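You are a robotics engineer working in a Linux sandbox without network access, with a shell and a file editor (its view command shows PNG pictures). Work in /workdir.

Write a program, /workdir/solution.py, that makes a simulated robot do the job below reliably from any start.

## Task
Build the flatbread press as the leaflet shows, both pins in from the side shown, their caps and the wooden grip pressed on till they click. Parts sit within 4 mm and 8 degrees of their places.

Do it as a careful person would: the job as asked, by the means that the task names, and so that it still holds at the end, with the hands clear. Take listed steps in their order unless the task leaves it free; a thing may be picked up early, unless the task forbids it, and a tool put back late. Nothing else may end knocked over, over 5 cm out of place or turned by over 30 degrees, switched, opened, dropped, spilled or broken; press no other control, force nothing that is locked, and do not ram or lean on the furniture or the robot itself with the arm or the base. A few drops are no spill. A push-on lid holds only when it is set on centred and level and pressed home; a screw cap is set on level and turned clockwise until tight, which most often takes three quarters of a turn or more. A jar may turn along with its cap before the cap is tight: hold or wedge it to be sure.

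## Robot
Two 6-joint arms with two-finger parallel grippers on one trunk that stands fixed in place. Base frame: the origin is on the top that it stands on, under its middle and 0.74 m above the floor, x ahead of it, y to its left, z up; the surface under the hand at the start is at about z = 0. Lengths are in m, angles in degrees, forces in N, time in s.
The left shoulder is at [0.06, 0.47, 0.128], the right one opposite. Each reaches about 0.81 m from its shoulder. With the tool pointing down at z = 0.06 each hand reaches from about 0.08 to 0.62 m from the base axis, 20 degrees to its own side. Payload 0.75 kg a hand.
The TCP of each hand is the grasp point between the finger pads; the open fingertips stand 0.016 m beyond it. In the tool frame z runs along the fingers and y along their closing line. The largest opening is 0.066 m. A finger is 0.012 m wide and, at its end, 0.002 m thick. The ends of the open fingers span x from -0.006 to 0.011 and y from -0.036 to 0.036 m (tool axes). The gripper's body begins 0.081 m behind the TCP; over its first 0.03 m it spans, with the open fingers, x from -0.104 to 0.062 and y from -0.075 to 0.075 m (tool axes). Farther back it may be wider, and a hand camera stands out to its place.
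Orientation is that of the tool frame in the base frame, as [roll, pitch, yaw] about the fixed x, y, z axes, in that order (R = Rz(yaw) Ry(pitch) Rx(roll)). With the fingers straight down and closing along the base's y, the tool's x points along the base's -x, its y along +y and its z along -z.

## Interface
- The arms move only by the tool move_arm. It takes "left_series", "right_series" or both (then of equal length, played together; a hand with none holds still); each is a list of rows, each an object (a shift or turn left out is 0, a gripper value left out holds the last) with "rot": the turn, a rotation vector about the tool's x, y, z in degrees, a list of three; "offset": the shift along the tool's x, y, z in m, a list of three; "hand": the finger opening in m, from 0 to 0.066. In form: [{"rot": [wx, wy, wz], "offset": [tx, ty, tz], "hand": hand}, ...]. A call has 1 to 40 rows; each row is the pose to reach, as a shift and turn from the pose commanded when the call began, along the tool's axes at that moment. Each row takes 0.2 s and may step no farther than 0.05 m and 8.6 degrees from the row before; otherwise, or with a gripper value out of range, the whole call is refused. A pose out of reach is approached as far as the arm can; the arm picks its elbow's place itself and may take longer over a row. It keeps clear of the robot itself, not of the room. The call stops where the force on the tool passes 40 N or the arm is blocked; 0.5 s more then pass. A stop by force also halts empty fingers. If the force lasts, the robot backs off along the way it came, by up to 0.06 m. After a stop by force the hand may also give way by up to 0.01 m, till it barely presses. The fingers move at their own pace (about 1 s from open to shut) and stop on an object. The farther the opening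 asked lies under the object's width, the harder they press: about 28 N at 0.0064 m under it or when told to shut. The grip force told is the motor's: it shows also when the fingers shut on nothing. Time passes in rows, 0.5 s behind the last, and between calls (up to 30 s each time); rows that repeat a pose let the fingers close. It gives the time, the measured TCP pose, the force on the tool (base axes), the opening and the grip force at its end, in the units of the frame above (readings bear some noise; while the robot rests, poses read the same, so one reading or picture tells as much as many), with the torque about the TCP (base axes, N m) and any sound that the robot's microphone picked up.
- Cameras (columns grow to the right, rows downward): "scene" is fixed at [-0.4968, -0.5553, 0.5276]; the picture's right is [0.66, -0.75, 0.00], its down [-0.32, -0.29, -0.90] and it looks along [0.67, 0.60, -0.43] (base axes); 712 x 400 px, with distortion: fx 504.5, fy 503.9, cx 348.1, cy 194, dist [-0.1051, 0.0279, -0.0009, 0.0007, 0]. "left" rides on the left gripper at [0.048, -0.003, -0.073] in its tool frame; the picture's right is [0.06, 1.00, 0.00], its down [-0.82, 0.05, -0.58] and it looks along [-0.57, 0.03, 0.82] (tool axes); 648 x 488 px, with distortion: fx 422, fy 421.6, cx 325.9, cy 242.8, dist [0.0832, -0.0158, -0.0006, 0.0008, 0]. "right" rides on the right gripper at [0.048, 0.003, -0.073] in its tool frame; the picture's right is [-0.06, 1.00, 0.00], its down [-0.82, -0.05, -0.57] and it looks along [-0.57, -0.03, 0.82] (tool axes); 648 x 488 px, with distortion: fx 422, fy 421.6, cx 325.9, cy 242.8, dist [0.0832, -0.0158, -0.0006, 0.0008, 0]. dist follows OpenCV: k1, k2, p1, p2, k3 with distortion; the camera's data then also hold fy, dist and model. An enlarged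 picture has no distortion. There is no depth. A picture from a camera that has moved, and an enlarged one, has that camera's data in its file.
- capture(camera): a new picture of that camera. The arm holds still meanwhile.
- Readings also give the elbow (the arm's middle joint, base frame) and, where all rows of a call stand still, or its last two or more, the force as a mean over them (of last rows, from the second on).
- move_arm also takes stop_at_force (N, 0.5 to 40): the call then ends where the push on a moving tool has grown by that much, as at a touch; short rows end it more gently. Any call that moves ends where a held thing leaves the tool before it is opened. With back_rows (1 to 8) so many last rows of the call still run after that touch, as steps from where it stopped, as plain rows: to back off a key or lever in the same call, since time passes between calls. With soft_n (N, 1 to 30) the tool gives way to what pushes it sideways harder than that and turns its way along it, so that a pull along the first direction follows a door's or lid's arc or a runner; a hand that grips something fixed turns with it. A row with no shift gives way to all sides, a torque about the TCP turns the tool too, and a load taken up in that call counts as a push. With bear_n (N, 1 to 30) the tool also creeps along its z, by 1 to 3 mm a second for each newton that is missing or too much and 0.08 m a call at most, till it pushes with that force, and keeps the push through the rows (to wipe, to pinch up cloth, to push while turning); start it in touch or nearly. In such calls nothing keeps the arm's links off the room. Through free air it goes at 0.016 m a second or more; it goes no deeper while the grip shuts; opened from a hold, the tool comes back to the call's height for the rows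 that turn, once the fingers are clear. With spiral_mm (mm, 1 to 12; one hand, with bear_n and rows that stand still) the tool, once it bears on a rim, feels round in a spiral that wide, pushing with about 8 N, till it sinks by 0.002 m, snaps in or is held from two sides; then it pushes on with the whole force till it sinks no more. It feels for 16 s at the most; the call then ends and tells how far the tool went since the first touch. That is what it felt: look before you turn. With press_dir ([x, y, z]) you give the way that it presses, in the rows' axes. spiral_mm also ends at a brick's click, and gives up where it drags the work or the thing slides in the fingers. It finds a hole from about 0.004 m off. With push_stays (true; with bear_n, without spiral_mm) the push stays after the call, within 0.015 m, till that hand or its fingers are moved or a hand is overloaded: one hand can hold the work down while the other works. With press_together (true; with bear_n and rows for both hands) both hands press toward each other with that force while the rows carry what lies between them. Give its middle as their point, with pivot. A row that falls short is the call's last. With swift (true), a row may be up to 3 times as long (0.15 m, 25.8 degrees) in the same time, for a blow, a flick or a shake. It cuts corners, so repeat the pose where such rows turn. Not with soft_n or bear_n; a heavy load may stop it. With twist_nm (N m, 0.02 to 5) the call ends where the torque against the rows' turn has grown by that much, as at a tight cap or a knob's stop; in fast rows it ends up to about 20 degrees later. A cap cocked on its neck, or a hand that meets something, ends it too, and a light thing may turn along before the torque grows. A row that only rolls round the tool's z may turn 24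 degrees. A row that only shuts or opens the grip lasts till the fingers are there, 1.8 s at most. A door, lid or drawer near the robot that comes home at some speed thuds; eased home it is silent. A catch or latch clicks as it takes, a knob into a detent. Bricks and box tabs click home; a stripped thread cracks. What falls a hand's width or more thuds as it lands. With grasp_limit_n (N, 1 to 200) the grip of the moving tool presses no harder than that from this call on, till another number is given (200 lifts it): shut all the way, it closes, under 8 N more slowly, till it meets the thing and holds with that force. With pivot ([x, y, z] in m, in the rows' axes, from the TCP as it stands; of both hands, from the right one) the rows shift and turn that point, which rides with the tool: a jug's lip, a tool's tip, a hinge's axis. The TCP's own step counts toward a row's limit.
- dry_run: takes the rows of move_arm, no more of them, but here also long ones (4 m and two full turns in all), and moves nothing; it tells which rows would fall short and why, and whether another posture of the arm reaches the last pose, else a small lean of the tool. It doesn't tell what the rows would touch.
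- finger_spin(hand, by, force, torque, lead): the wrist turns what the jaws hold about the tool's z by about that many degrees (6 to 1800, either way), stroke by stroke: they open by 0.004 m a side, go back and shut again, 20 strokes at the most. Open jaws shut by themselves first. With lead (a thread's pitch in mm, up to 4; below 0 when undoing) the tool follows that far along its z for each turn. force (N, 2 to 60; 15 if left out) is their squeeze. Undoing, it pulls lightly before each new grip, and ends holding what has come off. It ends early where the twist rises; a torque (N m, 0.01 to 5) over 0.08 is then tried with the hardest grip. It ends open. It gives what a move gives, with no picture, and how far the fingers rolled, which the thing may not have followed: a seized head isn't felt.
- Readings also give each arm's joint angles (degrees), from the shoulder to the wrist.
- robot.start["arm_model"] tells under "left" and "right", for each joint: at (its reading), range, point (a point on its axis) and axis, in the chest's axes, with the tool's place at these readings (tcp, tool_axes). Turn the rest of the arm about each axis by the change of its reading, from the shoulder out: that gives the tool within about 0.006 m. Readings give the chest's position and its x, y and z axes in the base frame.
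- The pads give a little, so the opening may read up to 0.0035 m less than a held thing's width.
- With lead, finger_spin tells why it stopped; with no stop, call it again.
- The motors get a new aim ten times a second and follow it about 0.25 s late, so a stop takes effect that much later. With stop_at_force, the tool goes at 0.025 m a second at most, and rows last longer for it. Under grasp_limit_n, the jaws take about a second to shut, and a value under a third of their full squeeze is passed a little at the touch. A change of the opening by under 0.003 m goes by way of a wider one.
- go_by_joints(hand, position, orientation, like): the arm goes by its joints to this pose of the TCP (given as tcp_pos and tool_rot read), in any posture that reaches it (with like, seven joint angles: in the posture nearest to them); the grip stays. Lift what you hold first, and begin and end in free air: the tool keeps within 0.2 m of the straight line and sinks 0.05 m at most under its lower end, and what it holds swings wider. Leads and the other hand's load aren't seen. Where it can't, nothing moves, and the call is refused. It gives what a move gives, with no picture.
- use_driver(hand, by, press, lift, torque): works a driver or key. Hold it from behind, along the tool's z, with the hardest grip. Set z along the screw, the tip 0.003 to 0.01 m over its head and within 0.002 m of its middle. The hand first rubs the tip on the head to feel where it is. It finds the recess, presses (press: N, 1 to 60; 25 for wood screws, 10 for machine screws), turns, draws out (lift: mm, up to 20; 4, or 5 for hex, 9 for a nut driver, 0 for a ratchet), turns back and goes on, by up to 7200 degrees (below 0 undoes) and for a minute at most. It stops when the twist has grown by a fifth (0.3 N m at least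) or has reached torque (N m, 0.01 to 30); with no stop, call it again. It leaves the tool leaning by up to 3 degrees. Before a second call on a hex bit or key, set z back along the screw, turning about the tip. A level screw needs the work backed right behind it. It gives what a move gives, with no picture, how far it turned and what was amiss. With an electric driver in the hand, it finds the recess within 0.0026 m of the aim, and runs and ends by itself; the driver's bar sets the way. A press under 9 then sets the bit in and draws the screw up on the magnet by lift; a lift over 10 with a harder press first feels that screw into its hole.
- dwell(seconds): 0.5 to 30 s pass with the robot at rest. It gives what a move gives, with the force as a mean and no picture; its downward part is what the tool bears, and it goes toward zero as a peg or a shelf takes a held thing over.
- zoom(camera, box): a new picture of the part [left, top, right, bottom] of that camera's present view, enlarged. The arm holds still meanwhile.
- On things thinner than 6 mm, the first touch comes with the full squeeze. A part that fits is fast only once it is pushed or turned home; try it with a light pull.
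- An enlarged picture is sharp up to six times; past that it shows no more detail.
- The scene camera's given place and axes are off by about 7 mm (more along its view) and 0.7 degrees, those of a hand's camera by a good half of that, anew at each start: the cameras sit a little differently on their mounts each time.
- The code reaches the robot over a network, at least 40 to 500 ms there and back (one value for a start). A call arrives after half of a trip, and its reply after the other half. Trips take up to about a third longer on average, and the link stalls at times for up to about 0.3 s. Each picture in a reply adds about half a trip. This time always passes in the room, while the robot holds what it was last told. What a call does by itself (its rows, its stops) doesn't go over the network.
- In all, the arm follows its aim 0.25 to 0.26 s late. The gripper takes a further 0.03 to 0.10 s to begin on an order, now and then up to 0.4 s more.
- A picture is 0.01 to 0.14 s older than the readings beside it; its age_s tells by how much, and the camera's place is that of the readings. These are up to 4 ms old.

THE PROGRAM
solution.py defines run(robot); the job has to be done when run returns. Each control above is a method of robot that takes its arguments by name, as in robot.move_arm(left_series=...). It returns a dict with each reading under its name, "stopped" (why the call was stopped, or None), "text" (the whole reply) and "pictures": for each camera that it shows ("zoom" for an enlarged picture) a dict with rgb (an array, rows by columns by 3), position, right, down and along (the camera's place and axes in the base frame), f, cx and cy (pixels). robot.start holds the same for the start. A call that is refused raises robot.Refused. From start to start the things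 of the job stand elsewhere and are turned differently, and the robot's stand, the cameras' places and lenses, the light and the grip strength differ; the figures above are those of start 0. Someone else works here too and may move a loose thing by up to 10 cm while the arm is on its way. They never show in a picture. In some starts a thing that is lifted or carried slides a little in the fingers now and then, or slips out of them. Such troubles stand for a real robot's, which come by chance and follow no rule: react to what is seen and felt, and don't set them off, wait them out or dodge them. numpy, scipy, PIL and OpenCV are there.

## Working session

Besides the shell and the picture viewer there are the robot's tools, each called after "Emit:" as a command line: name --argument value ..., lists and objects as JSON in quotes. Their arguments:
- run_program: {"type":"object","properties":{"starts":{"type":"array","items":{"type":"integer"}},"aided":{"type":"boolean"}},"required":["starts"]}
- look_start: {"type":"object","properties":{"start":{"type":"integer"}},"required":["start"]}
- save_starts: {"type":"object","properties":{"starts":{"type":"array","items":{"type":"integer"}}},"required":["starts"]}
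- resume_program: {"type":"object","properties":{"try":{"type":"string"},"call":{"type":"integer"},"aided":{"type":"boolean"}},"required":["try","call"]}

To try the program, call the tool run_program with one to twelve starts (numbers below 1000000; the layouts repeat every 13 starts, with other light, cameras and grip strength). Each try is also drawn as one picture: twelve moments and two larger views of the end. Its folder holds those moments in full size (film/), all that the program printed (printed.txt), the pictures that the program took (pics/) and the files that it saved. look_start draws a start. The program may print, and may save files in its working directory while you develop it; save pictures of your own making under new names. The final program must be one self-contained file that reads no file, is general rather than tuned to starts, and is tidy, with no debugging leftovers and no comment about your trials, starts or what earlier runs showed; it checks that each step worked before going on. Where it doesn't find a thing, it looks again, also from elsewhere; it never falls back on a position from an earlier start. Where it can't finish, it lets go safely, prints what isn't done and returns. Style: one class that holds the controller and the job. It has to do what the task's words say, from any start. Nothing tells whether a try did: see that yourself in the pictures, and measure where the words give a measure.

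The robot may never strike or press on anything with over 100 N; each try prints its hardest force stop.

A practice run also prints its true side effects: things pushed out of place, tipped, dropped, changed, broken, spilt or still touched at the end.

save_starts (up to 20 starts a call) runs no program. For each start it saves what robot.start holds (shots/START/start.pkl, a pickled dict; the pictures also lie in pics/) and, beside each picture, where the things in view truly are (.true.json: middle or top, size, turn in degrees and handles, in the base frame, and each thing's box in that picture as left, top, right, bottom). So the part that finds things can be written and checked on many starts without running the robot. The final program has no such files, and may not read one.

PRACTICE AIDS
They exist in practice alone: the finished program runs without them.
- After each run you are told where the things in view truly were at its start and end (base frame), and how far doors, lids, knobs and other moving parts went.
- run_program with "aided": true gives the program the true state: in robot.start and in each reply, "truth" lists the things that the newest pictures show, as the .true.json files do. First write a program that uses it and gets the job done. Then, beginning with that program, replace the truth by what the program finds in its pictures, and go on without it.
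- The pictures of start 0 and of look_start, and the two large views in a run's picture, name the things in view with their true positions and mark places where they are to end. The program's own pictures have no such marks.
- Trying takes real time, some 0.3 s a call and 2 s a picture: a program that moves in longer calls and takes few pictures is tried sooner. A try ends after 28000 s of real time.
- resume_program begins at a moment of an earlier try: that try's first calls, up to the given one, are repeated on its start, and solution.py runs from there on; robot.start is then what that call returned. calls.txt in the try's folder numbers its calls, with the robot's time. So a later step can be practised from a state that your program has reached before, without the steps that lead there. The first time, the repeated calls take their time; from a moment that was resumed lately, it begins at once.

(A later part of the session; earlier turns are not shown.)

```bash
cd /workdir; cat src/c_arm.py src/e_move.py
```

```text
# ---------------------------------------------------------------- arm kinematics

PLAY = np.array([0.3, 0.65, 0.46, 0.18, 0.15, 0.25]) * DEG    # how far friction lets each joint trail its aim
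CREEP = np.array([0.035, 0.03, 0.08, 0.2, 0.15, 0.01])        # share of that lag that it makes up in a second
STIFFNESS = np.array([1.0, 2.5, 2.6, 1.6, 0.5, 0.5]) / DEG    # of the joints, in N m for each radian


def read_pose(reply, hand):
    return pose(reply[hand + "_tcp_pos"], Rotation.from_euler("xyz", reply[hand + "_tool_rot"], degrees=True).as_matrix())


def make_chain(start, hand):
    """The arm's six working joints as lines in the base frame, at the start's readings."""
    model = start["arm_model"][hand]
    chest = pose(start["chest position"], np.array(start["chest axes"]).T)
    used = [k for k, (low, high) in enumerate(model["range"]) if high > low]
    points = apply(chest, np.array(model["point"])[used])
    axes = unit(np.array(model["axis"])[used] @ chest[:3, :3].T)
    twists = np.zeros((6, 4, 4))
    twists[:, :3, :3], twists[:, :3, 3] = np.cross(np.eye(3), axes[:, None]), np.cross(points, axes)
    shoulder, elbow, wrist = points[[1, 2, 4]] / MM
    bones = [(k, shape(rod(a, b, 38), spacing=25)) for k, a, b in ((1, (shoulder + elbow) / 2, elbow), (2, elbow, wrist))]
    return Bag(used=used, at=np.array(model["at"])[used] * DEG, limits=np.array(model["range"])[used].T * DEG,
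               points=points, axes=axes, twists=twists, bones=bones, tool=read_pose(start, hand))


def forward(chain, joints):
    """The tool's pose and the motion of each link, for one set of joint angles or many."""
    angle = (joints - chain.at)[..., None, None]
    steps = EYE + np.sin(angle) * chain.twists + (1 - np.cos(angle)) * (chain.twists @ chain.twists)
    links = np.array(list(accumulate(np.moveaxis(steps, -3, 0), np.matmul)))
    return links[5] @ chain.tool, links


def jacobian(chain, joints):
    """The tool's twist, in its own axes, for a turn of each joint."""
    tool, links = forward(chain, joints)
    local = np.moveaxis(inv(tool) @ links, 0, -3)
    axes, points = ((local[..., :3, :3] @ v[..., None])[..., 0] for v in (chain.axes, chain.points))
    return np.concatenate([np.cross(points + local[..., :3, 3], axes), axes], -1).swapaxes(-1, -2)


def solve_joints(chain, goals, joints):
    """Joint angles near the given ones that put the tool at each goal, and whether they do."""
    joints = joints + np.zeros(goals.shape[:-2] + (6,))
    for _ in range(16):
        error = to_twist(inv(forward(chain, joints)[0]) @ goals)
        found = np.abs(error).max(-1) < 2e-5
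        if found.all():
            break
        J = jacobian(chain, joints)
        step = np.linalg.solve(J.swapaxes(-1, -2) @ J + 1e-6 * np.eye(6), J.swapaxes(-1, -2) @ error[..., None])[..., 0]
        joints = joints + step / np.maximum(1, np.abs(step).max(-1, keepdims=True) / 0.3)
    return joints, found


def first_guess(chain, goals):
    """An elbow-up posture turned toward each goal."""
    joints = np.array([0, 0, 80, 0, 100, 0]) * DEG + np.zeros(goals.shape[:-2] + (6,))
    wrist = (goals @ inv(chain.tool) @ np.r_[chain.points[4], 1])[..., :3] - chain.points[0]
    joints[..., 0] = np.arctan2(wrist[..., 1], wrist[..., 0]) * chain.axes[0, 2]
    rest = inv(forward(chain, joints)[0]) @ goals
    roll = np.arctan2(rest[..., 1, 0] - rest[..., 0, 1], rest[..., 0, 0] + rest[..., 1, 1])
    joints[..., 5] = roll * (chain.axes[5] @ chain.tool[:3, 2])
    return joints


def freedom(chain, joints):
    """Degrees left to the nearest joint limit, or to a stretched wrist or elbow; the elbow's last degrees give little reach."""
    low, high = chain.limits + np.array([[0, 0, 0, 75, 0, 0], [0, 0, 0, -75, 0, 0]]) * DEG
    low[[2, 4]] = 14 * DEG, 12 * DEG
    return np.minimum((joints - low) * (1, 1, 0.3, 1, 1, 1), high - joints).min(-1) / DEG


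def between(corners, step=1.5):
    """Joint angles along straight stretches between the corners, a few degrees apart."""
    return np.vstack([corners[:1]] + [np.linspace(a, b, int(np.abs(b - a).max() / (step * DEG)) + 2)[1:]
                                      for a, b in zip(corners, corners[1:])])


def wide_way(start, goal):
    """The corners of a way on which the arm swings and turns its wrist only while it is unfolded."""
    return [np.r_[joints[0], np.array([-20, 115, 0, 85]) * DEG, joints[5]] for joints in (start, goal)] + [goal]


def rows_for(arm, path):
    """The rows of a move that take an arm's aim through a row of postures."""
    twists = to_twist(inv(forward(arm.chain, arm.aim)[0]) @ forward(arm.chain, path)[0])
    for before, twist in zip(twists, twists[1:]):
        if norm(twist[3:] - before[3:]) > np.pi:    # past half a turn, keep turning the same way round
            twist[3:] *= 1 - 2 * np.pi / norm(twist[3:])
    return {arm.hand + "_series": [{"offset": v[:3].tolist(), "rot": (v[3:] / DEG).tolist(), "hand": float(arm.opening * MM)}
                                   for v in twists]}


def held_back(arm):
    """Whether the hand has come down on something."""
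    return arm.force[2] > 18 or (np.abs(arm.aim - arm.joints) > 3 * PLAY)[1:3].any()


def yielded(lead, play, seconds):
    """How far joints turn whose aims lead them by so much."""
    return lead - np.clip(lead, -play, play) * (1 - CREEP) ** seconds


class PressBuilder:
    """Moves the two arms, keeps track of the parts, and takes the leaflet's steps in their order."""

    def __init__(self, robot):
        self.robot, self.random = robot, np.random.default_rng(0)
        self.arms = []
        for hand in ("left", "right"):
            chain = make_chain(robot.start, hand)
            mount = inv(chain.tool) @ camera_pose(robot.start["pictures"][hand])
            self.arms.append(Bag(hand=hand, chain=chain, joints=chain.at, aim=chain.at, offsets=np.zeros(6), fix=EYE,
                                 mount=mount, opening=OPEN, load=None, hold=None, bias=EYE, drag=None))
        self.stand = stand_shape([arm.chain for arm in self.arms])
        self.places = {"leaflet": shift(310)}    # till it is seen, the far side of the table is left to the leaflet
        self.floor = 0.07                        # and till the parts are seen, the hands stay over all of them
        self.views, self.table, self.mounted, self.mishaps = [], None, [], 0
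        self.homes, self.strayed = {}, {}        # where parts were picked up, and where those that left their places were last
        self.snapped = self.askew = False        # whether the part in hand has clicked on, and whether the last one must be laid anew
        self.read(robot.start)

    # ------------------------------------------------------------ the arms

    def read(self, reply):
        for arm in self.arms:
            rough = np.array(reply[arm.hand + "_joint angles"])[arm.chain.used] * DEG
            weights = 1 / spread(1, 1)
            J = weights[:, None] * jacobian(arm.chain, rough)
            miss = weights * to_twist(inv(forward(arm.chain, rough)[0]) @ read_pose(reply, arm.hand))
            arm.joints = rough + np.linalg.solve(J.T @ J + np.eye(6) / DEG ** 2, J.T @ miss)
            arm.width, arm.force = reply[arm.hand + "_grip_width"] / MM, np.array(reply[arm.hand + "_contact_force"])
        for sound in re.findall("snap|click|pop", "".join(re.findall("^heard.*", reply["text"], re.M))):
            self.snapped = sound != "pop"
        return reply

    def other(self, arm):
        return self.arms[arm is self.arms[0]]

    def tool(self, arm, joints=None):
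        """Where the hand truly is at these joint readings."""
        return forward(arm.chain, (arm.joints if joints is None else joints) + arm.offsets)[0] @ arm.fix

    def solve(self, arm, goals, near=None):
        """Joint readings for true poses of the hand, and the degrees of freedom left there (below 0: out of reach)."""
        goals = np.asarray(goals) @ inv(arm.fix)
        joints, found = solve_joints(arm.chain, goals, first_guess(arm.chain, goals) if near is None else near + arm.offsets)
        return joints - arm.offsets, np.where(found, freedom(arm.chain, joints - arm.offsets), -99)

    def limbs(self, arm, joints, opening):
        """The shapes of an arm with their poses; the fingers and their load come first."""
        tool, links = forward(arm.chain, joints + arm.offsets)
        tool = tool @ arm.fix
        load = [(kind(arm.load).form, tool @ arm.hold)] if arm.load else []
        return [(finger_shape(round(opening)), tool)] + load + [(GRIPPER, tool)] + [(bone, links[k]) for k, bone in arm.chain.bones]

    def clearance(self, arm, joints, opening=None, slack=0, skip=(), partner=None):
        """Free millimetres round the arm in each posture; with slack, fingers and load may come nearer, most of all to what parts lie on."""
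        limbs = self.limbs(arm, np.atleast_2d(joints), arm.width if opening is None else opening)
        points = np.concatenate([apply(T, form.skin) for form, T in limbs], 1)
        tips = np.arange(points.shape[1]) < sum(len(form.skin) for form, _ in limbs[:2 if arm.load else 1])
        if partner is None:
            partner = self.limbs(self.other(arm), self.other(arm).joints, self.other(arm).width)
        things = [("robot", *limb) for limb in [(self.stand, EYE)] + partner]
        things += [(name, kind(name).form, T) for name, T in self.places.items() if name not in (arm.load, *skip)]
        flat, rooms = points.reshape(-1, 3), []
        for name, free in [("table", flat[:, 2] - self.floor)] + [(name, gap(form, T, flat)) for name, form, T in things]:
            free = free.reshape(points.shape[:2]) / MM
            eased = {"table": 8 * free + 12, "rest": 5 * free + 4}.get(slack and name, free + slack)
            rooms.append(np.where(tips, eased, free).min(1))
        return np.min(rooms, 0)

    def rehearse(self, arm, corners, then=()):
        """Through how many postures, after a way along corners, the robot would take the arm; below 0 if it ends on the way.

        The robot is asked only where the arm folds up close to its own foot.
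        """
        way = between(np.array([arm.aim, *corners]))
        way = way[np.unique(np.linspace(1, len(way) - 1, 40 - len(then)).astype(int))]
        path = np.array([*way, *then])
        short = path[:, 2].max() > 130 * DEG and re.search(r"fall short: row (\d+)", self.robot.dry_run(**rows_for(arm, path))["text"])
        return int(short[1]) - 1 - len(way) if short else len(then)

    def send(self, aims, pace=30, rest=0):
        """Leads the motors' aims along paths of joint angles, given as (arm, path); pace is in mm for each row."""
        tracks = []
        for arm, path in aims:
            path = np.vstack([arm.aim, path])
            poses = forward(arm.chain, path)[0]
            distance, angle = apart(poses[:-1], poses[1:])
            tracks.append((arm, path, np.r_[0, np.cumsum(np.maximum(distance / pace, angle / min(7, pace)) + 1e-9)]))
        count = int(max(marks[-1] for _, _, marks in tracks)) + 1
        shares = np.minimum(np.arange(1, count + rest + 1) / count, 1)
        for chunk in np.array_split(shares, len(shares) // 25 + 1):
            series = {}
            for arm, path, marks in tracks:
                steps = np.array([np.interp(chunk * marks[-1], marks, column) for column in path.T]).T
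                series.update(rows_for(arm, steps))
                arm.aim = steps[-1]
            reply = self.read(self.robot.move_arm(**series))
            if reply["stopped"] or "out of reach" in reply["text"]:
                for arm, _ in aims:
                    arm.aim, arm.drag = arm.joints, None
                for arm in self.arms:
                    self.check_load(arm)
                return False
        return True

    def follow(self, arm, path, pace=30, rest=0):
        """Takes the joints along a path, with the aim led ahead by the joints' play."""
        lead, aims = arm.aim - arm.joints, []
        for before, joints in zip(np.vstack([arm.joints, path]), path):
            lead = np.clip(lead + (joints - before) * PLAY / (0.08 * DEG), -PLAY, PLAY)
            aims.append(joints + lead)
        done, arm.drag = self.send([(arm, np.array(aims))], pace, rest), None
        arm.aim = arm.joints + np.clip(arm.aim - arm.joints, -PLAY, PLAY)
        return done

    def trace(self, arm, poses):
        """The joint path through a row of poses, as far as they are in reach."""
        path = [arm.joints]
        for T in poses:
            joints, free = self.solve(arm, T, path[-1])
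            if free < -6:
                break
            path.append(joints)
        return np.array(path[1:])

    def glide(self, arm, goal, pace=15, rest=0):
        """Moves the hand straight toward a pose; tells whether it went all the way."""
        start = self.tool(arm)
        twist = to_twist(inv(start) @ goal)
        count = int(max(apart(start, goal)) / 8) + 1
        path = self.trace(arm, [start @ from_twist(twist * k / count) for k in range(1, count + 1)])
        return len(path) > 0 and self.follow(arm, path, pace, rest) and len(path) == count

    def inch(self, arm, point, goal):
        """One fine step that brings a point of the hand toward a place.

        Each joint's lead and play are kept as a cloud of guesses, which every step's outcome narrows.
        """
        if arm.drag is None:
            play = PLAY * np.exp(self.random.normal(0.12, 0.25, (500, 6)))
            lead = play * np.clip((arm.aim - arm.joints) / PLAY + self.random.normal(0, 0.4, play.shape), -1, 1)
            arm.drag = Bag(play=play, offset=lead - arm.aim + arm.joints)
        drag, aimed = arm.drag, forward(arm.chain, arm.aim)[0]
        lead, here = drag.offset + arm.aim - arm.joints, apply(self.tool(arm), point)
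        per_shift = inv(jacobian(arm.chain, arm.aim))[:, :3] @ aimed[:3, :3].T * MM
        per_turn = (apply(self.tool(arm, arm.joints + 1e-4 * np.eye(6)), [point])[:, 0] - here) / 1e-4 / MM
        step = (goal - here) / MM
        for scatter in (6, 2.5, 1, 0.4):
            steps = step + np.vstack([np.zeros(3), self.random.normal(0, scatter, (300, 3))])
            turns = yielded(lead[:60] + (steps @ per_shift.T)[:, None], drag.play[:60], 1.6)
            misses = turns.mean(1) @ per_turn - (goal - here) / MM
            step = steps[np.argmin((misses ** 2).sum(1) + 0.4 * turns.var(1) @ (per_turn ** 2).sum(1) + 3e-4 * (steps ** 2).sum(1))]
        before, aim = arm.joints, solve_joints(arm.chain, shift(*step) @ aimed, arm.aim)[0]
        done = self.send([(arm, aim[None])], rest=2)
        surprise = (arm.joints - before - yielded(drag.offset + aim - before, drag.play, 1.6)) / (np.array([3, 3, 7, 5, 7, 5]) * 0.01 * DEG)
        for j, weights in enumerate((1 + surprise.T ** 2 / 6) ** -3.5):
            kept = self.random.choice(len(weights), len(weights), p=weights / weights.sum())
            drag.offset[:, j], drag.play[:, j] = drag.offset[kept, j], drag.play[kept, j]
        drag.offset += self.random.normal(0, 0.025 * DEG, lead.shape)
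        drag.play *= np.exp(self.random.normal(0, 0.03, lead.shape))
        return done

    def settle(self, arm, goal, within=1.0, point=np.zeros(3), tries=10):
        """Moves straight to a pose, and corrects till a point of the hand is within so many mm of its place."""
        for attempt in range(tries):
            distance, angle = apart(self.tool(arm) @ pose(point), goal @ pose(point))
            if attempt < 2 and (distance > 6 or angle > 1.0):
                done = self.glide(arm, goal, rest=2)
            elif distance > within:
                done = self.inch(arm, point, apply(goal, point))
            else:
                return True
            if not done or held_back(arm):
                self.relax(arm)
                break
        return False

    def rise(self, arm, height, pace=20):
        return self.glide(arm, shift(z=height) @ self.tool(arm), pace)

    def set_fingers(self, arm, opening, rest=0):
        arm.opening = min(opening, OPEN)
        self.send([(arm, arm.aim[None])], rest=rest)

    def routes(self, arm, goal):
        """Ways to a posture as rows of corners, from the plainest to ever wider detours."""
        def raised(joints, height):
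            lifted, free = self.solve(arm, shift(z=height) @ self.tool(arm, joints), joints)
            return lifted if free > 0 else joints
        yield [goal]
        for first, last in ((50, 0), (0, 50), (50, 50), (110, 50), (50, 110), (120, 120)):
            yield [raised(arm.joints, first), raised(goal, last), goal]
        for height, outward in product((50, 110), (25, 45)):
            first, last = raised(arm.joints, height), raised(goal, height)
            yield [first, first - np.eye(6)[0] * outward * DEG, last - np.eye(6)[0] * outward * DEG, last, goal]
        yield wide_way(arm.joints, goal)
        for width in np.linspace(5, 35, 60):
            first, last = raised(arm.joints, self.random.uniform(0, 120)), raised(goal, self.random.uniform(0, 120))
            middle = (first + last) / 2 + (self.random.normal(size=6) * (1, 0.6, 0.6, 0.3, 0.5, 2) - (0, 0.5, 0, 0, 0, 0)) * width * DEG
            if freedom(arm.chain, middle) > 0:
                yield [first, middle, last, goal]

    def travel(self, arm, goal, opening=None):
        """Takes the arm to a posture by a way that keeps clear of all that is known."""
        if opening is not None and opening < arm.opening:
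            self.set_fingers(arm, opening)
        for _ in range(3):
            need = min(22, self.clearance(arm, [arm.joints, goal]).min()) - 3
            best, room = None, min(need, 6)
            for corners in self.routes(arm, goal):
                free = self.clearance(arm, between(np.array([arm.joints, *corners]), 2.5)).min()
                if free >= room and self.rehearse(arm, corners) == 0:
                    best, room = corners, free
                    if free >= need:
                        break
            if best is None:
                break
            corners = [b for a, b in zip([arm.joints] + best, best) if np.abs(b - a).max() > 1e-4]
            if all(self.follow(arm, between(np.array([arm.joints, corner]))[1:], 22 if arm.load else 35, rest=2) for corner in corners):
                if opening is not None and opening > arm.opening:
                    self.set_fingers(arm, opening)
                return
            self.rise(arm, 20)
        raise RuntimeError(f"the {arm.hand} arm finds no clear way")

    def reach(self, arm, goal, opening=None):
        joints, free = self.solve(arm, goal)
        if free < 0:
            raise RuntimeError(f"the {arm.hand} hand can't reach where it has to go")
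        self.travel(arm, joints, opening)

    def check_load(self, arm):
        if arm.load in MATES and arm.width < kind(arm.load).width - SQUEEZE:
            name, arm.load = arm.load, None
            self.strayed[name] = apply(self.tool(arm) @ arm.hold, np.array(kind(name).middle) * MM) * (1, 1, 0)
            raise RuntimeError(f"the {name} slipped out of the fingers")

    def choose(self, arm, goals, costs, need=20, test=None, **how):
        """Of many poses of the hand, the posture for a cheap one that is in reach and clear; or None."""
        joints, free = self.solve(arm, goals)
        costs = costs + np.maximum(0, 20 - free) / 10 + np.abs(joints - arm.joints).max(1) / (400 * DEG)
        order = [k for k in np.argsort(costs) if free[k] > 4]
        for first in range(0, len(order), 12):
            batch = order[first:first + 12]
            for k, free_mm in zip(batch, self.clearance(arm, joints[batch], **how)):
                if free_mm >= need and (test is None or test(joints[k])) and self.rehearse(arm, wide_way(arm.aim, joints[k])) == 0:
                    return joints[k]
        return None

    def park(self, arm):
        """Raises the hand and takes it to its own side."""
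        x, y, _ = arm.chain.points[0]
        spots = list(product((0.22, 0.16), (0.1, 0, -0.1), (0.2, 0.26)))
        goals = [pose((x + ahead, y - np.sign(y) * inward, z)) @ pointing(-60 * np.sign(y)) for ahead, inward, z in spots]
        posture = self.choose(arm, goals, np.arange(len(goals)) * 0.3, need=30)
        if posture is not None:
            self.travel(arm, posture)

    # ------------------------------------------------------------ looking

    def shoot(self, arm, target=None, span=None):
        """A view from the hand's camera; with a target, enlarged to a span in mm around it."""
        picture = None
        if target is not None:
            lens = make_view(self.robot.start["pictures"][arm.hand], arm.hand, arm.mount)
            point = apply(inv(self.tool(arm) @ arm.mount), target)
            size = np.array(lens.size)
            half = size / size[1] * max(lens.focal[0] * span * MM / 2 / max(point[2], 0.03), size[1] / 8)
            if half[1] < 0.42 * size[1]:
                centre = np.clip(project(lens, point), half, size - half)
                box = np.r_[centre - half, centre + half].round().astype(int).tolist()
                picture = self.robot.zoom(camera=arm.hand, box=box)["pictures"]["zoom"]
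        if picture is None:
            picture = self.robot.capture(camera=arm.hand)["pictures"][arm.hand]
        return make_view(picture, arm.hand, arm.mount, arm=arm, joints=arm.joints, width=arm.width)

    def face(self, arm, target, distance, wish, test=None):
        """Brings the hand's camera to look at a point, from about a wished (heading or headings, tilt)."""
        stances = np.array(list(product(range(-180, 180, 15), (-25, -10, 5, 20, 35), (1, 1.25))))
        ray = apply(arm.mount, [(0, -0.18 * far * distance, far * distance) for far in stances[:, 2]])
        goals = np.array([pose(target) @ pointing(heading, tilt) @ pose(-point) for (heading, tilt, _), point in zip(stances, ray)])
        costs = np.abs(wrap(stances[:, :1] - wish[0])).min(1) / 30 + np.abs(stances[:, 1] - wish[1]) / 20 + 4 * stances[:, 2]
        posture = self.choose(arm, goals, costs, need=25, test=test, opening=OPEN)
        if posture is not None:
            self.travel(arm, posture, OPEN)
        return posture is not None
```

```bash
cd /workdir; cat src/f_look.py src/h_site.py
```

```text
    def camera(self, view):
        return self.tool(view.arm, view.joints) @ view.mount

    def figure(self, name):
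        """The shape that is looked for: the base with all that is mounted on it, and the rest with its pins."""
        return press_shape(tuple(self.mounted)) if name == "base" and self.mounted else FULL_REST if name == "rest" else kind(name).form

    def hunt(self, view, name, place, turns, radius, loose=spread(1, 0.25), least=0.3, about=None):
        """Seeks a thing near a place in a view, turned about a point of it by any of the angles and shifted by up to a radius in mm.

        Gives the share of its outline that is in sight and that matches, and its pose as seen from the hand and in the room.
        """
        part, form, tool, best = kind(name), self.figure(name), self.tool(view.arm, view.joints), None
        about = np.array(part.middle) * MM if about is None else about
        scale = view.focal[0] * MM / max(apply(inv(tool @ view.mount) @ place, about)[2], 0.05)
        grain = max(1 / scale, np.clip(part.size / 80, 0.7, 2.5))
        maps, fingers = edge_maps(view, grain * scale), finger_shape(round(view.width))
        view.bodies, screens = [(name, form, None), (view.rig, fingers, 1.5 * MM)], [(fingers, inv(view.mount), 1.5 * MM)]
        ties = [(view.rig, None, tool, loose)]
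        tipped = (1, 1, 5, 1, 12, 1) if "pin" in name and name in self.strayed else 1
        for reach in (radius, 4 * grain):
            camera, centre, scored = tool @ view.mount, apply(place, about), []
            for angle in turns:
                guess = pose(centre) @ turn("z", angle) @ pose(-centre) @ place
                edge = outline(form, view, inv(camera) @ guess, screens, 100)
                if edge.share > least:
                    slide, score = best_slide(maps, grain * scale, [edge], reach * scale)
                    moved = onto_level(view, camera, project(view, apply(inv(camera), centre)) + slide, centre[2])[0][0]
                    scored.append((score * edge.share ** 0.3, pose(moved - centre) @ guess))
            starts = []
            for angle in (0, 160, 9, 9):
                starts += [guess for _, guess in sorted(scored, key=lambda entry: -entry[0])
                           if all(apart(guess, other)[1] > angle for other in starts)][:1]
            for guess in starts:
                fit = fit_poses({view.rig: camera @ inv(view.mount), name: guess}, [view],
                                ties + [(name, None, guess, lying(guess) * tipped)], np.array([4, 2.5, 1.5, 0.8]) * grain)
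                seen = inv(fit.poses[view.rig]) @ fit.poses[name]
                share = outline(form, view, inv(view.mount) @ seen, screens).share
                find = Bag(match=match(fit, view, name), share=share, worth=match(fit, view, name) * share ** 0.2,
                           seen=seen, place=self.tool(view.arm, view.joints) @ seen, eye=self.camera(view)[:3, 3])
                if best is None or find.worth > best.worth:
                    best, tool, place = find, fit.poses[view.rig], fit.poses[name]
            if best is None or best.match < 0.35:
                break
        return best

    def seek(self, view, name, place, radius, loose=spread(1, 0.25)):
        """A good find of a thing near a place, however it is turned and, if it has strayed, however it lies; or None."""
        part = kind(name)
        starts = [level(place) @ rest for rest in part.rests] if name in self.strayed else [place]
        finds = [self.hunt(view, name, start, range(0, 360, 4 if part.size > 80 else 10), radius, loose) for start in starts]
        return max((find for find in finds if find and find.match > part.match and find.share > 0.55),
                   key=lambda find: find.worth, default=None)

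    def spot(self, view, name, loose=spread(1, 0.25)):
        """All the finds of a kind of thing in a view, wherever they are, the best first."""
        part = kind(name)
        spots = patches(view, self.camera(view), part)
        if name == "base" and self.mounted:
            spots += patches(view, self.camera(view), kind("plate"))
        finds = [self.seek(view, name, on_table(x, y, 0) @ shift(-part.middle[0]) @ part.rests[0], 6 + part.size / 6, loose)
                 for x, y, _ in spots]
        return sorted(filter(None, finds), key=lambda find: -find.worth)

    def gauge_camera(self, arm, views):
        """Finds how the camera sits on the hand, from the fingers' outlines at several openings."""
        for view in views:
            view.bodies = [("fingers", fingertip_shape(view.width), None)]
        ties = [(arm.hand, None, EYE, spread(0.01, 0.01)), ("fingers", None, EYE, spread(5, 0.25))]
        best, fingers = 0.88, None
        for depth, aside, ahead in product((0, -6, 6), (0, -4, 4), (0, -3, 3)):
            fit = fit_poses({arm.hand: EYE, "fingers": shift(ahead - 0.7 * depth, aside, depth)}, views, ties, (8, 5, 3, 2, 1))
            if match(fit, views[0], "fingers") > best:
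                best, fingers = match(fit, views[0], "fingers"), fit.poses["fingers"]
            if best > 0.95:
                break
        if fingers is not None:
            arm.mount = inv(fingers) @ arm.mount
        return fingers is not None

    def gauge_joints(self, sights):
        """Finds the errors of the joints' readings from sights (view, base as seen from the hand); gives the worst miss."""
        def misses(x):
            for arm, mine in zip(self.arms, x[:24].reshape(2, 12)):
                arm.offsets, arm.fix = mine[:6], from_twist(mine[6:])
            self.places["base"] = base = on_table(x[24], x[25], x[26] / DEG)
            errors = [to_twist(inv(base) @ self.tool(view.arm, view.joints) @ seen) / spread(0.8, 0.3) for view, seen in sights]
            return np.r_[np.ravel(errors), x[:24] / np.tile(np.r_[np.ones(6) * 3 * DEG, spread(1.5, 0.6)], 2)]

        base = self.places["base"]
        x = least_squares(misses, np.r_[np.zeros(24), base[:2, 3], yaw_of(base) * DEG], loss="soft_l1", f_scale=2, x_scale=0.01).x
        return np.abs(misses(x)[:-24]).reshape(-1, 6).max(1)

    def look_for_base(self, arm, round_):
        """Gauges the hand's camera over the middle of the table, and finds the base from there."""
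        side = np.sign(arm.chain.points[0, 1])
        gauged = False
        for x, y, heading in ((0.19, 0.04, -90), (0.2, -0.06, -60), (0.17, 0.14, -120), (0.26, 0.04, -30), (0.1, 0.1, -150)):
            if self.face(arm, (x, y * side, 0), 0.36, ((heading + 25 * round_) * side, -10)):
                views = [self.shoot(arm)]
                if not gauged:
                    self.set_fingers(arm, 24, rest=3)
                    gauged = self.gauge_camera(arm, views + [self.shoot(arm)])
                    views[0].mount = arm.mount
                finds = self.spot(views[0], "base", spread(10, 4)) if gauged else []
                if finds and finds[0].match > 0.78:
                    self.places["base"] = finds[0].place
                    return views[0], finds[0].seen
        raise RuntimeError("the base is not found")

    def calibrate(self):
        """Looks at the base from many postures of both arms, to learn where the hands truly are."""
        for round_ in range(3):
            sights = []
            for arm in self.arms:
                side = np.sign(arm.chain.points[0, 1])
                sights.append(self.look_for_base(arm, round_))
                for heading, tilt, distance in ((-15, -10, 0.28), (-50, 5, 0.26), (-90, -25, 0.26), (-125, 20, 0.27),
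                                                (-165, -10, 0.28), (-75, 20, 0.3), (-140, -10, 0.3), (-35, -10, 0.3)):
                    if sum(view.arm is arm for view, _ in sights) < 6 and self.face(
                            arm, apply(self.places["base"], (0, 0, 0.03)), distance, (heading * side, tilt)):
                        view = self.shoot(arm)
                        self.views.append(view)
                        for find in self.spot(view, "base", spread(8, 3))[:1]:
                            if find.match > 0.78:
                                sights.append((view, find.seen))
                                self.places["base"] = find.place
                self.park(arm)
            misses = self.gauge_joints(sights)
            good = [sight for sight, miss in zip(sights, misses) if miss < 3.5]
            if all(sum(view.arm is arm for view, _ in good) >= 5 for arm in self.arms):
                self.gauge_joints(good)
                return
        raise RuntimeError("the views of the base don't agree")

    def note(self, name, finds):
        """Takes the first of the finds that no known thing accounts for or stands before as a thing's place."""
        apart_from = self.mounted if name == "base" else ["rest"] if "pin" in name else []
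        things = [(self.stand, EYE, 0)] + [(kind(other).form, T, 25 if other == "leaflet" else 3)
                                           for other, T in self.places.items() if other not in apart_from]
        alike = [T for other, T in self.places.items() if kind(other) is kind(name)]
        for find in finds:
            top = apply(shift(z=4) @ find.place, np.array([kind(name).middle]) * MM)
            if (self.inland(top)[0] > 0 and all(norm(T[:2, 3] - find.place[:2, 3]) > 17 * MM for T in alike)
                    and not any(hidden(form, apply(inv(T), find.eye), apply(inv(T), top), margin * MM)[0]
                                for form, T, margin in things)):
                self.places[name] = find.place
                return

    def inland(self, points):
        """How many mm points lie within the table's edge."""
        return -(points[..., :2] @ self.table[:, :2].T + self.table[:, 2]).max(-1) / MM

    def stations(self, arm):
        """Points of the table on an arm's side that a search looks at, each with a heading."""
        side = np.sign(arm.chain.points[0, 1])
        return [((x, y * side, 0), heading * side) for x, y, heading in (
            (0.27, 0.19, -20), (0.22, 0.34, -75), (0.04, 0.27, -100), (0.12, 0.16, -90),
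            (0.16, 0.27, 20), (0.02, 0.14, -150), (0.33, 0.3, -120), (0.2, 0.02, -90), (0.08, 0.3, -30))]

    def survey(self):
        """Maps the table and the leaflet's stand, and notes the things that it sees on the way."""
        fresh = []
        for arm in self.arms:
            for target, heading in self.stations(arm)[:4]:
                if self.face(arm, target, 0.33, (heading, -10)):
                    fresh.append(self.shoot(arm))
            self.park(arm)
        bare = np.max([bare_table(view, self.camera(view)) for view in self.views + fresh], 0).astype(np.float32)
        self.table = ConvexHull(TABLE_GRID[cv2.morphologyEx(bare, cv2.MORPH_OPEN, np.ones((5, 5))) > 0.5][:, :2]).equations
        self.places["leaflet"], self.views = leaflet_place(bare), []
        for names in (["rest"], ["plate"], ["lever"], ["low cap", "high cap"], ["grip"]):
            finds = sorted((find for view in fresh for find in self.spot(view, names[0])), key=lambda find: -find.match * find.share)
            for name in names:
                self.note(name, finds)

    def search(self, name):
        """Looks from place after place for a thing whose place isn't known, first round where it was last."""
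        spots = [(arm, *station) for arm in self.arms for station in self.stations(arm)[::-1]]
        if name in self.strayed:
            near = self.strayed[name]
            arm = min(self.arms, key=lambda arm: norm(arm.chain.points[0] - near))
            spots.sort(key=lambda spot: (spot[0] is not arm, norm(near - spot[1])))
            spots = [(arm, near, heading * np.sign(arm.chain.points[0, 1])) for heading in (-60, -130, 20)] + spots
        for arm, target, heading in spots:
            if name not in self.places and not arm.load and self.face(arm, target, 0.3, (heading + 11 * self.mishaps, -10)):
                self.note(name, self.spot(self.shoot(arm), name))
        if name not in self.places:
            raise RuntimeError(f"the {name} is not found")

    def find_parts(self):
        """Makes sure that each part has a known place; of the pins, the one that is easier to get at is used first."""
        self.search("rest")
        if self.floor:
            foot = self.worker("low pin").chain.points[0]
            self.places["rest"] = rest = level(self.places["rest"]) @ kind("rest").rests[0]
            grooves = sorted((rest @ groove for groove in GROOVES), key=lambda T: norm(T[:3, 3] - foot))
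            self.places["high pin"], self.places["low pin"] = grooves
        for name in PARTS:
            self.search(name)
        self.floor = 0.0

    def inspect(self, arm, name):
        """Takes a close, whole look at a part, and finds it anew if it has gone; tells whether it is a lever with its hole up."""
        part, bored = kind(name), name.split()[-1] in ("cap", "grip")
        lens = make_view(self.robot.start["pictures"][arm.hand], arm.hand, arm.mount)
        for attempt in range(6):
            place = self.places[name]
            centre = apply(place, np.array(part.middle) * MM)

            def whole(joints):
                camera = inv(self.tool(arm, joints) @ arm.mount)
                screens = [(finger_shape(OPEN), inv(arm.mount), 4 * MM), (self.stand, camera, 0)]
                return ((not bored or attempt > 3 or end_on(part.form, camera @ place) > 0.3)
                        and outline(part.form, lens, camera @ place, screens, 80).share > (0.97 if attempt < 3 else 0.8))

            across = 90 if part.size > 100 else 0
            heading = min((yaw_of(place) + across + flip + 25 * (attempt % 3) * (-1) ** attempt for flip in (0, 180)),
                          key=lambda h: abs(wrap(h + 70 * np.sign(arm.chain.points[0, 1]))))
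            if not self.face(arm, centre, 0.16 + part.size * 0.45 * MM, (heading, 5), whole):
                continue
            view = self.shoot(arm, centre, part.size + 55)
            find = self.seek(view, name, place, 14 + part.size / 8)
            if find is None:
                self.strayed[name] = centre * (1, 1, 0)
                del self.places[name]
                self.search(name)
                continue
            self.places[name] = find.place
            if name == "base":
                self.places.update({other: find.place @ SEATS[other] for other in self.mounted})
            placed = inv(view.mount) @ find.seen
            shown = bored and end_on(part.form, placed) > 0.25
            if shown and not bore_ahead(view, part.form, placed):
                self.places[name] = find.place @ turn("z", 180)
            if find.share > 0.78 and (shown or not bored or attempt > 3):
                return name == "lever" and hollow(view, placed @ shift(z=8) @ turn("y", -90), 6.4) > 20
        raise RuntimeError(f"the {name} can't be made out")

    # ------------------------------------------------------------ where the press is built

    def worker(self, name):
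        """The arm that mounts a part: the caps and the plate are left to the arm on the far side from the pins."""
        pins = self.arms[int(self.places["rest"][1, 3] < 0)]
        return self.other(pins) if name == "plate" or "cap" in name else pins

    def margins(self, arm, name, bases, hands, opening, held=None):
        """For each place of the base and each pose of the hand at it, how freely the arm gets there when it is a part's turn."""
        joints, free = self.solve(arm, (bases[:, None] @ hands).reshape(-1, 4, 4))
        ghost = Bag(**{**vars(arm), "load": None if held is None else name, "hold": held})
        for batch in np.array_split(np.flatnonzero(free > 0), (free > 0).sum() // 200 + 1):
            if len(batch):
                room = self.clearance(ghost, joints[batch], opening, 8, PARTS[:PARTS.index(name) + 1], [])
                free[batch] = np.minimum(2 * free[batch], room)
        return free.reshape(len(bases), -1)

    def ways(self, name, bases, grasps):
        """The margins with which a part can be mounted, for each place of the base, each grasp and each roll."""
        arm, how, result = self.worker(name), handling(name), []
        seats = np.array([SEATS[name] @ turn("x", roll) for roll in how.rolls])
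        if "cap" in name:
            braces = np.array([SEATS[MATES[name][0]] @ brace for _, brace in BRACES])
            backed = self.margins(self.other(arm), name, bases, braces, NARROW)
        for chosen in grasps:
            ends = [self.margins(arm, name, bases, seats @ hand, kind(name).width, inv(chosen))
                    for hand in (chosen, short_of(name, how.mouth + 24) @ chosen, chosen @ BACK)]
            if "cap" in name:
                between_hands = np.array([gap(GRIPPER, hand, apply(braces, GRIPPER.skin).reshape(-1, 3)).reshape(len(braces), -1).min(1)
                                          for hand in seats @ chosen]) / MM
                ends.append(np.minimum(backed[:, None], 2 * between_hands - 10).max(2))
            result.append(np.min(ends, 0))
        return np.stack(result, 1)

    def rate(self, bases, least=0):
        """The margins with which all that is left can be mounted at places of the base; those under the least are rough."""
        rating = np.full(len(bases), 26.0)
        for name in ("high pin", "low pin", "grip", "lever", "plate", "high cap", "low cap"):
            alive = rating > least
            if alive.any() and name not in self.mounted:
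                grasps = grasps_of(name)[{"pin": slice(2, 3), "cap": slice(1, 2)}.get(name.split()[-1], slice(4))]
                rating[alive] = np.minimum(rating[alive], self.ways(name, bases[alive], grasps).max((1, 2)))
        return rating

    def distances(self, height, skip=()):
        """A function that tells how many mm points lie from the nearest thing that reaches a height."""
        grid = np.mgrid[-60:120, -90:90].transpose(1, 2, 0).reshape(-1, 2) * 5 * MM
        things = [(self.stand, EYE)] + [(kind(name).form, T) for name, T in self.places.items() if name not in skip]
        free = np.min([gap(form, T, np.c_[grid, np.full(len(grid), height)]) for form, T in things], 0) > 3 * MM
        table = 5 * cv2.distanceTransform(free.reshape(180, 180).astype(np.uint8), cv2.DIST_L2, cv2.DIST_MASK_PRECISE)
        return lambda points: sample(table, (points[..., 1::-1] - grid[0, ::-1]) / (5 * MM))

    def elbow_room(self, distances, bases, overhang=-60):
        """Free mm round the base at each of its places, which must also keep it on the table."""
        points = apply(bases, np.array([(0, 0, 0), (FORK, 0, 0), (-FORK, 0, 0)]) * MM)
        return np.minimum(distances(points) - (80, 24, 24), self.inland(points) - (60, overhang, overhang)).min(1)

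    def sites(self, low):
        """The nearest places of the base that suit the job even if they are missed a little, and their margin."""
        bases = np.array([on_table(x, y, yaw) for x in np.arange(0.14, 0.31, 0.02) for y in np.arange(-0.12, 0.13, 0.02)
                          for yaw in range(0, 360, 10)])
        bases = bases[np.argsort(np.sum(apart(self.places["base"], bases), 0))]
        room = self.elbow_room(low, bases, 5)
        misses = np.array([shift(x, y) @ turn("z", yaw) for x, y, yaw in ((6, 6, 4), (6, -6, -4), (-6, 6, -4), (-6, -6, 4))])
        for least in (22, 15, 8):
            roomy, found = bases[room > least + 4], []
            for batch in np.array_split(roomy, len(roomy) // 80 + 1):
                good = batch[self.rate(batch, least) > least][:8]
                shaken = self.rate((good[:, None] @ misses).reshape(-1, 4, 4), least - 4)
                found += list(good[shaken.reshape(-1, 4).min(1) > least - 4])
                if len(found) > 7:
                    break
            if len(found) > 1:
                return np.array(found), least
        raise RuntimeError("there is no room to build the press")

    def strokes_to(self, sites, low, tall, barred):
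        """A cheap row of strokes (fork, degrees, mm) that drags the base to one of the sites, not begun by a barred fork."""
        start, forks = self.places["base"], (-1,) if "low pin" in self.mounted else (1, -1)
        moves = [(end, *move) for end in forks for move in ((10, 0), (-10, 0), (0, 14), (0, -14))]
        steps, ends = np.array([stroke(*move) for move in moves]), np.array([move[0] for move in moves])
        held = np.array([[apply(T, (end * FORK * MM, 0, 0)) for end, T in zip(ends, poses)] for poses in (steps, [EYE] * len(steps))])
        need, yaws = min(14, self.elbow_room(low, start[None])[0] - 2), np.array([yaw_of(site) for site in sites])
        queue, seen = [(0, 0, 0, start, [])], set()
        while queue:
            _, _, cost, base, done = heappop(queue)
            key = (*(base[:2, 3] / (8 * MM)).round(), round(yaw_of(base) / 10), done and done[-1][0] or 0)
            if key in seen:
                continue
            seen.add(key)
            turns, distance = np.abs(wrap(yaws - yaw_of(base))), norm(sites[:, :2, 3] - base[:2, 3], axis=1) / MM
            if done and ((turns < 6) & (distance < 8)).any():
                return done
            room, handy = self.elbow_room(low, base @ steps), tall(apply(base, held)).min(0)
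            for k in np.flatnonzero((room > need) & (handy > 72)):
                if done or ends[k] not in barred:
                    change = 0 if done and done[-1] == moves[k] else 1 if done and done[-1][0] == ends[k] else 5
                    total = cost + 1 + change + max(0, 28 - room[k]) / 8 + max(0, 95 - handy[k]) / 15
                    heappush(queue, (total + 1.5 * np.maximum(turns / 10, distance / 14).min(), len(seen) * 8 + k, total,
                                     base @ steps[k], done + [moves[k]]))
        raise RuntimeError("the base can't be brought to a place where the press can be built")

    def drag(self, strokes):
        """Takes the base by a fork, and does as many of the first strokes as one grasp allows; tells whether it did any."""
        end, best = strokes[0][0], (0,)
        strokes = list(takewhile(lambda move: move[0] == end, strokes))[:8]
        course = np.array(list(accumulate([stroke(*move) for move in strokes], np.matmul, initial=self.places["base"])))
        for arm, chosen in product(self.arms, fan((end * FORK, 0, 32 if end > 0 else 48), (0, 180), (0, 15, -15))):
            joints, free = self.solve(arm, course @ chosen)
            room = np.minimum(2 * free, self.clearance(arm, joints, 50, 8, ("base", *self.mounted)))
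            count = len(list(takewhile(bool, (room > 10) & (np.abs(np.diff(joints, axis=0, prepend=joints[:1])).max(1) < 1)))) - 1
            if count > 0 and self.access(arm, "base", chosen[None], course[0])[0] > 8:
                worth = count + min(room[:count + 1].min(), 30) / 15 - 3 * abs(chosen[0, 2])
                best = max(best, (worth, count, arm, chosen), key=lambda option: option[0])
        if not best[0]:
            return False
        _, count, arm, chosen = best
        if self.take(arm, "base", chosen):
            for move, same in groupby(strokes[:count]):
                if arm.width > kind("base").width - SQUEEZE:
                    self.haul(arm, end, *np.multiply(move[1:], len(list(same))))
            self.release(arm)
        self.inspect(arm, "base")
        self.park(arm)
        return True

    def set_base(self):
        """Drags the base till it stands where both arms can do all the steps that are left; with parts on it, only if it must."""
        low, tall = (self.distances(height, ("base", *self.mounted)) for height in (0.012, 0.11))
        sites, margin, barred = None, 22, []
        for attempt in range(14):
            base = self.places["base"][None]
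            rating = min(self.rate(base)[0], self.elbow_room(low, base, 0)[0])
            if "lever" in self.mounted or rating > (5 if self.mounted else margin * (0.85 - attempt / 30)):
                return
            if sites is None:
                sites, margin = self.sites(low)
            else:
                strokes = self.strokes_to(sites, low, tall, barred)
                barred = [] if self.drag(strokes) else barred + [strokes[0][0]]
        raise RuntimeError("the base doesn't come to its place")
```

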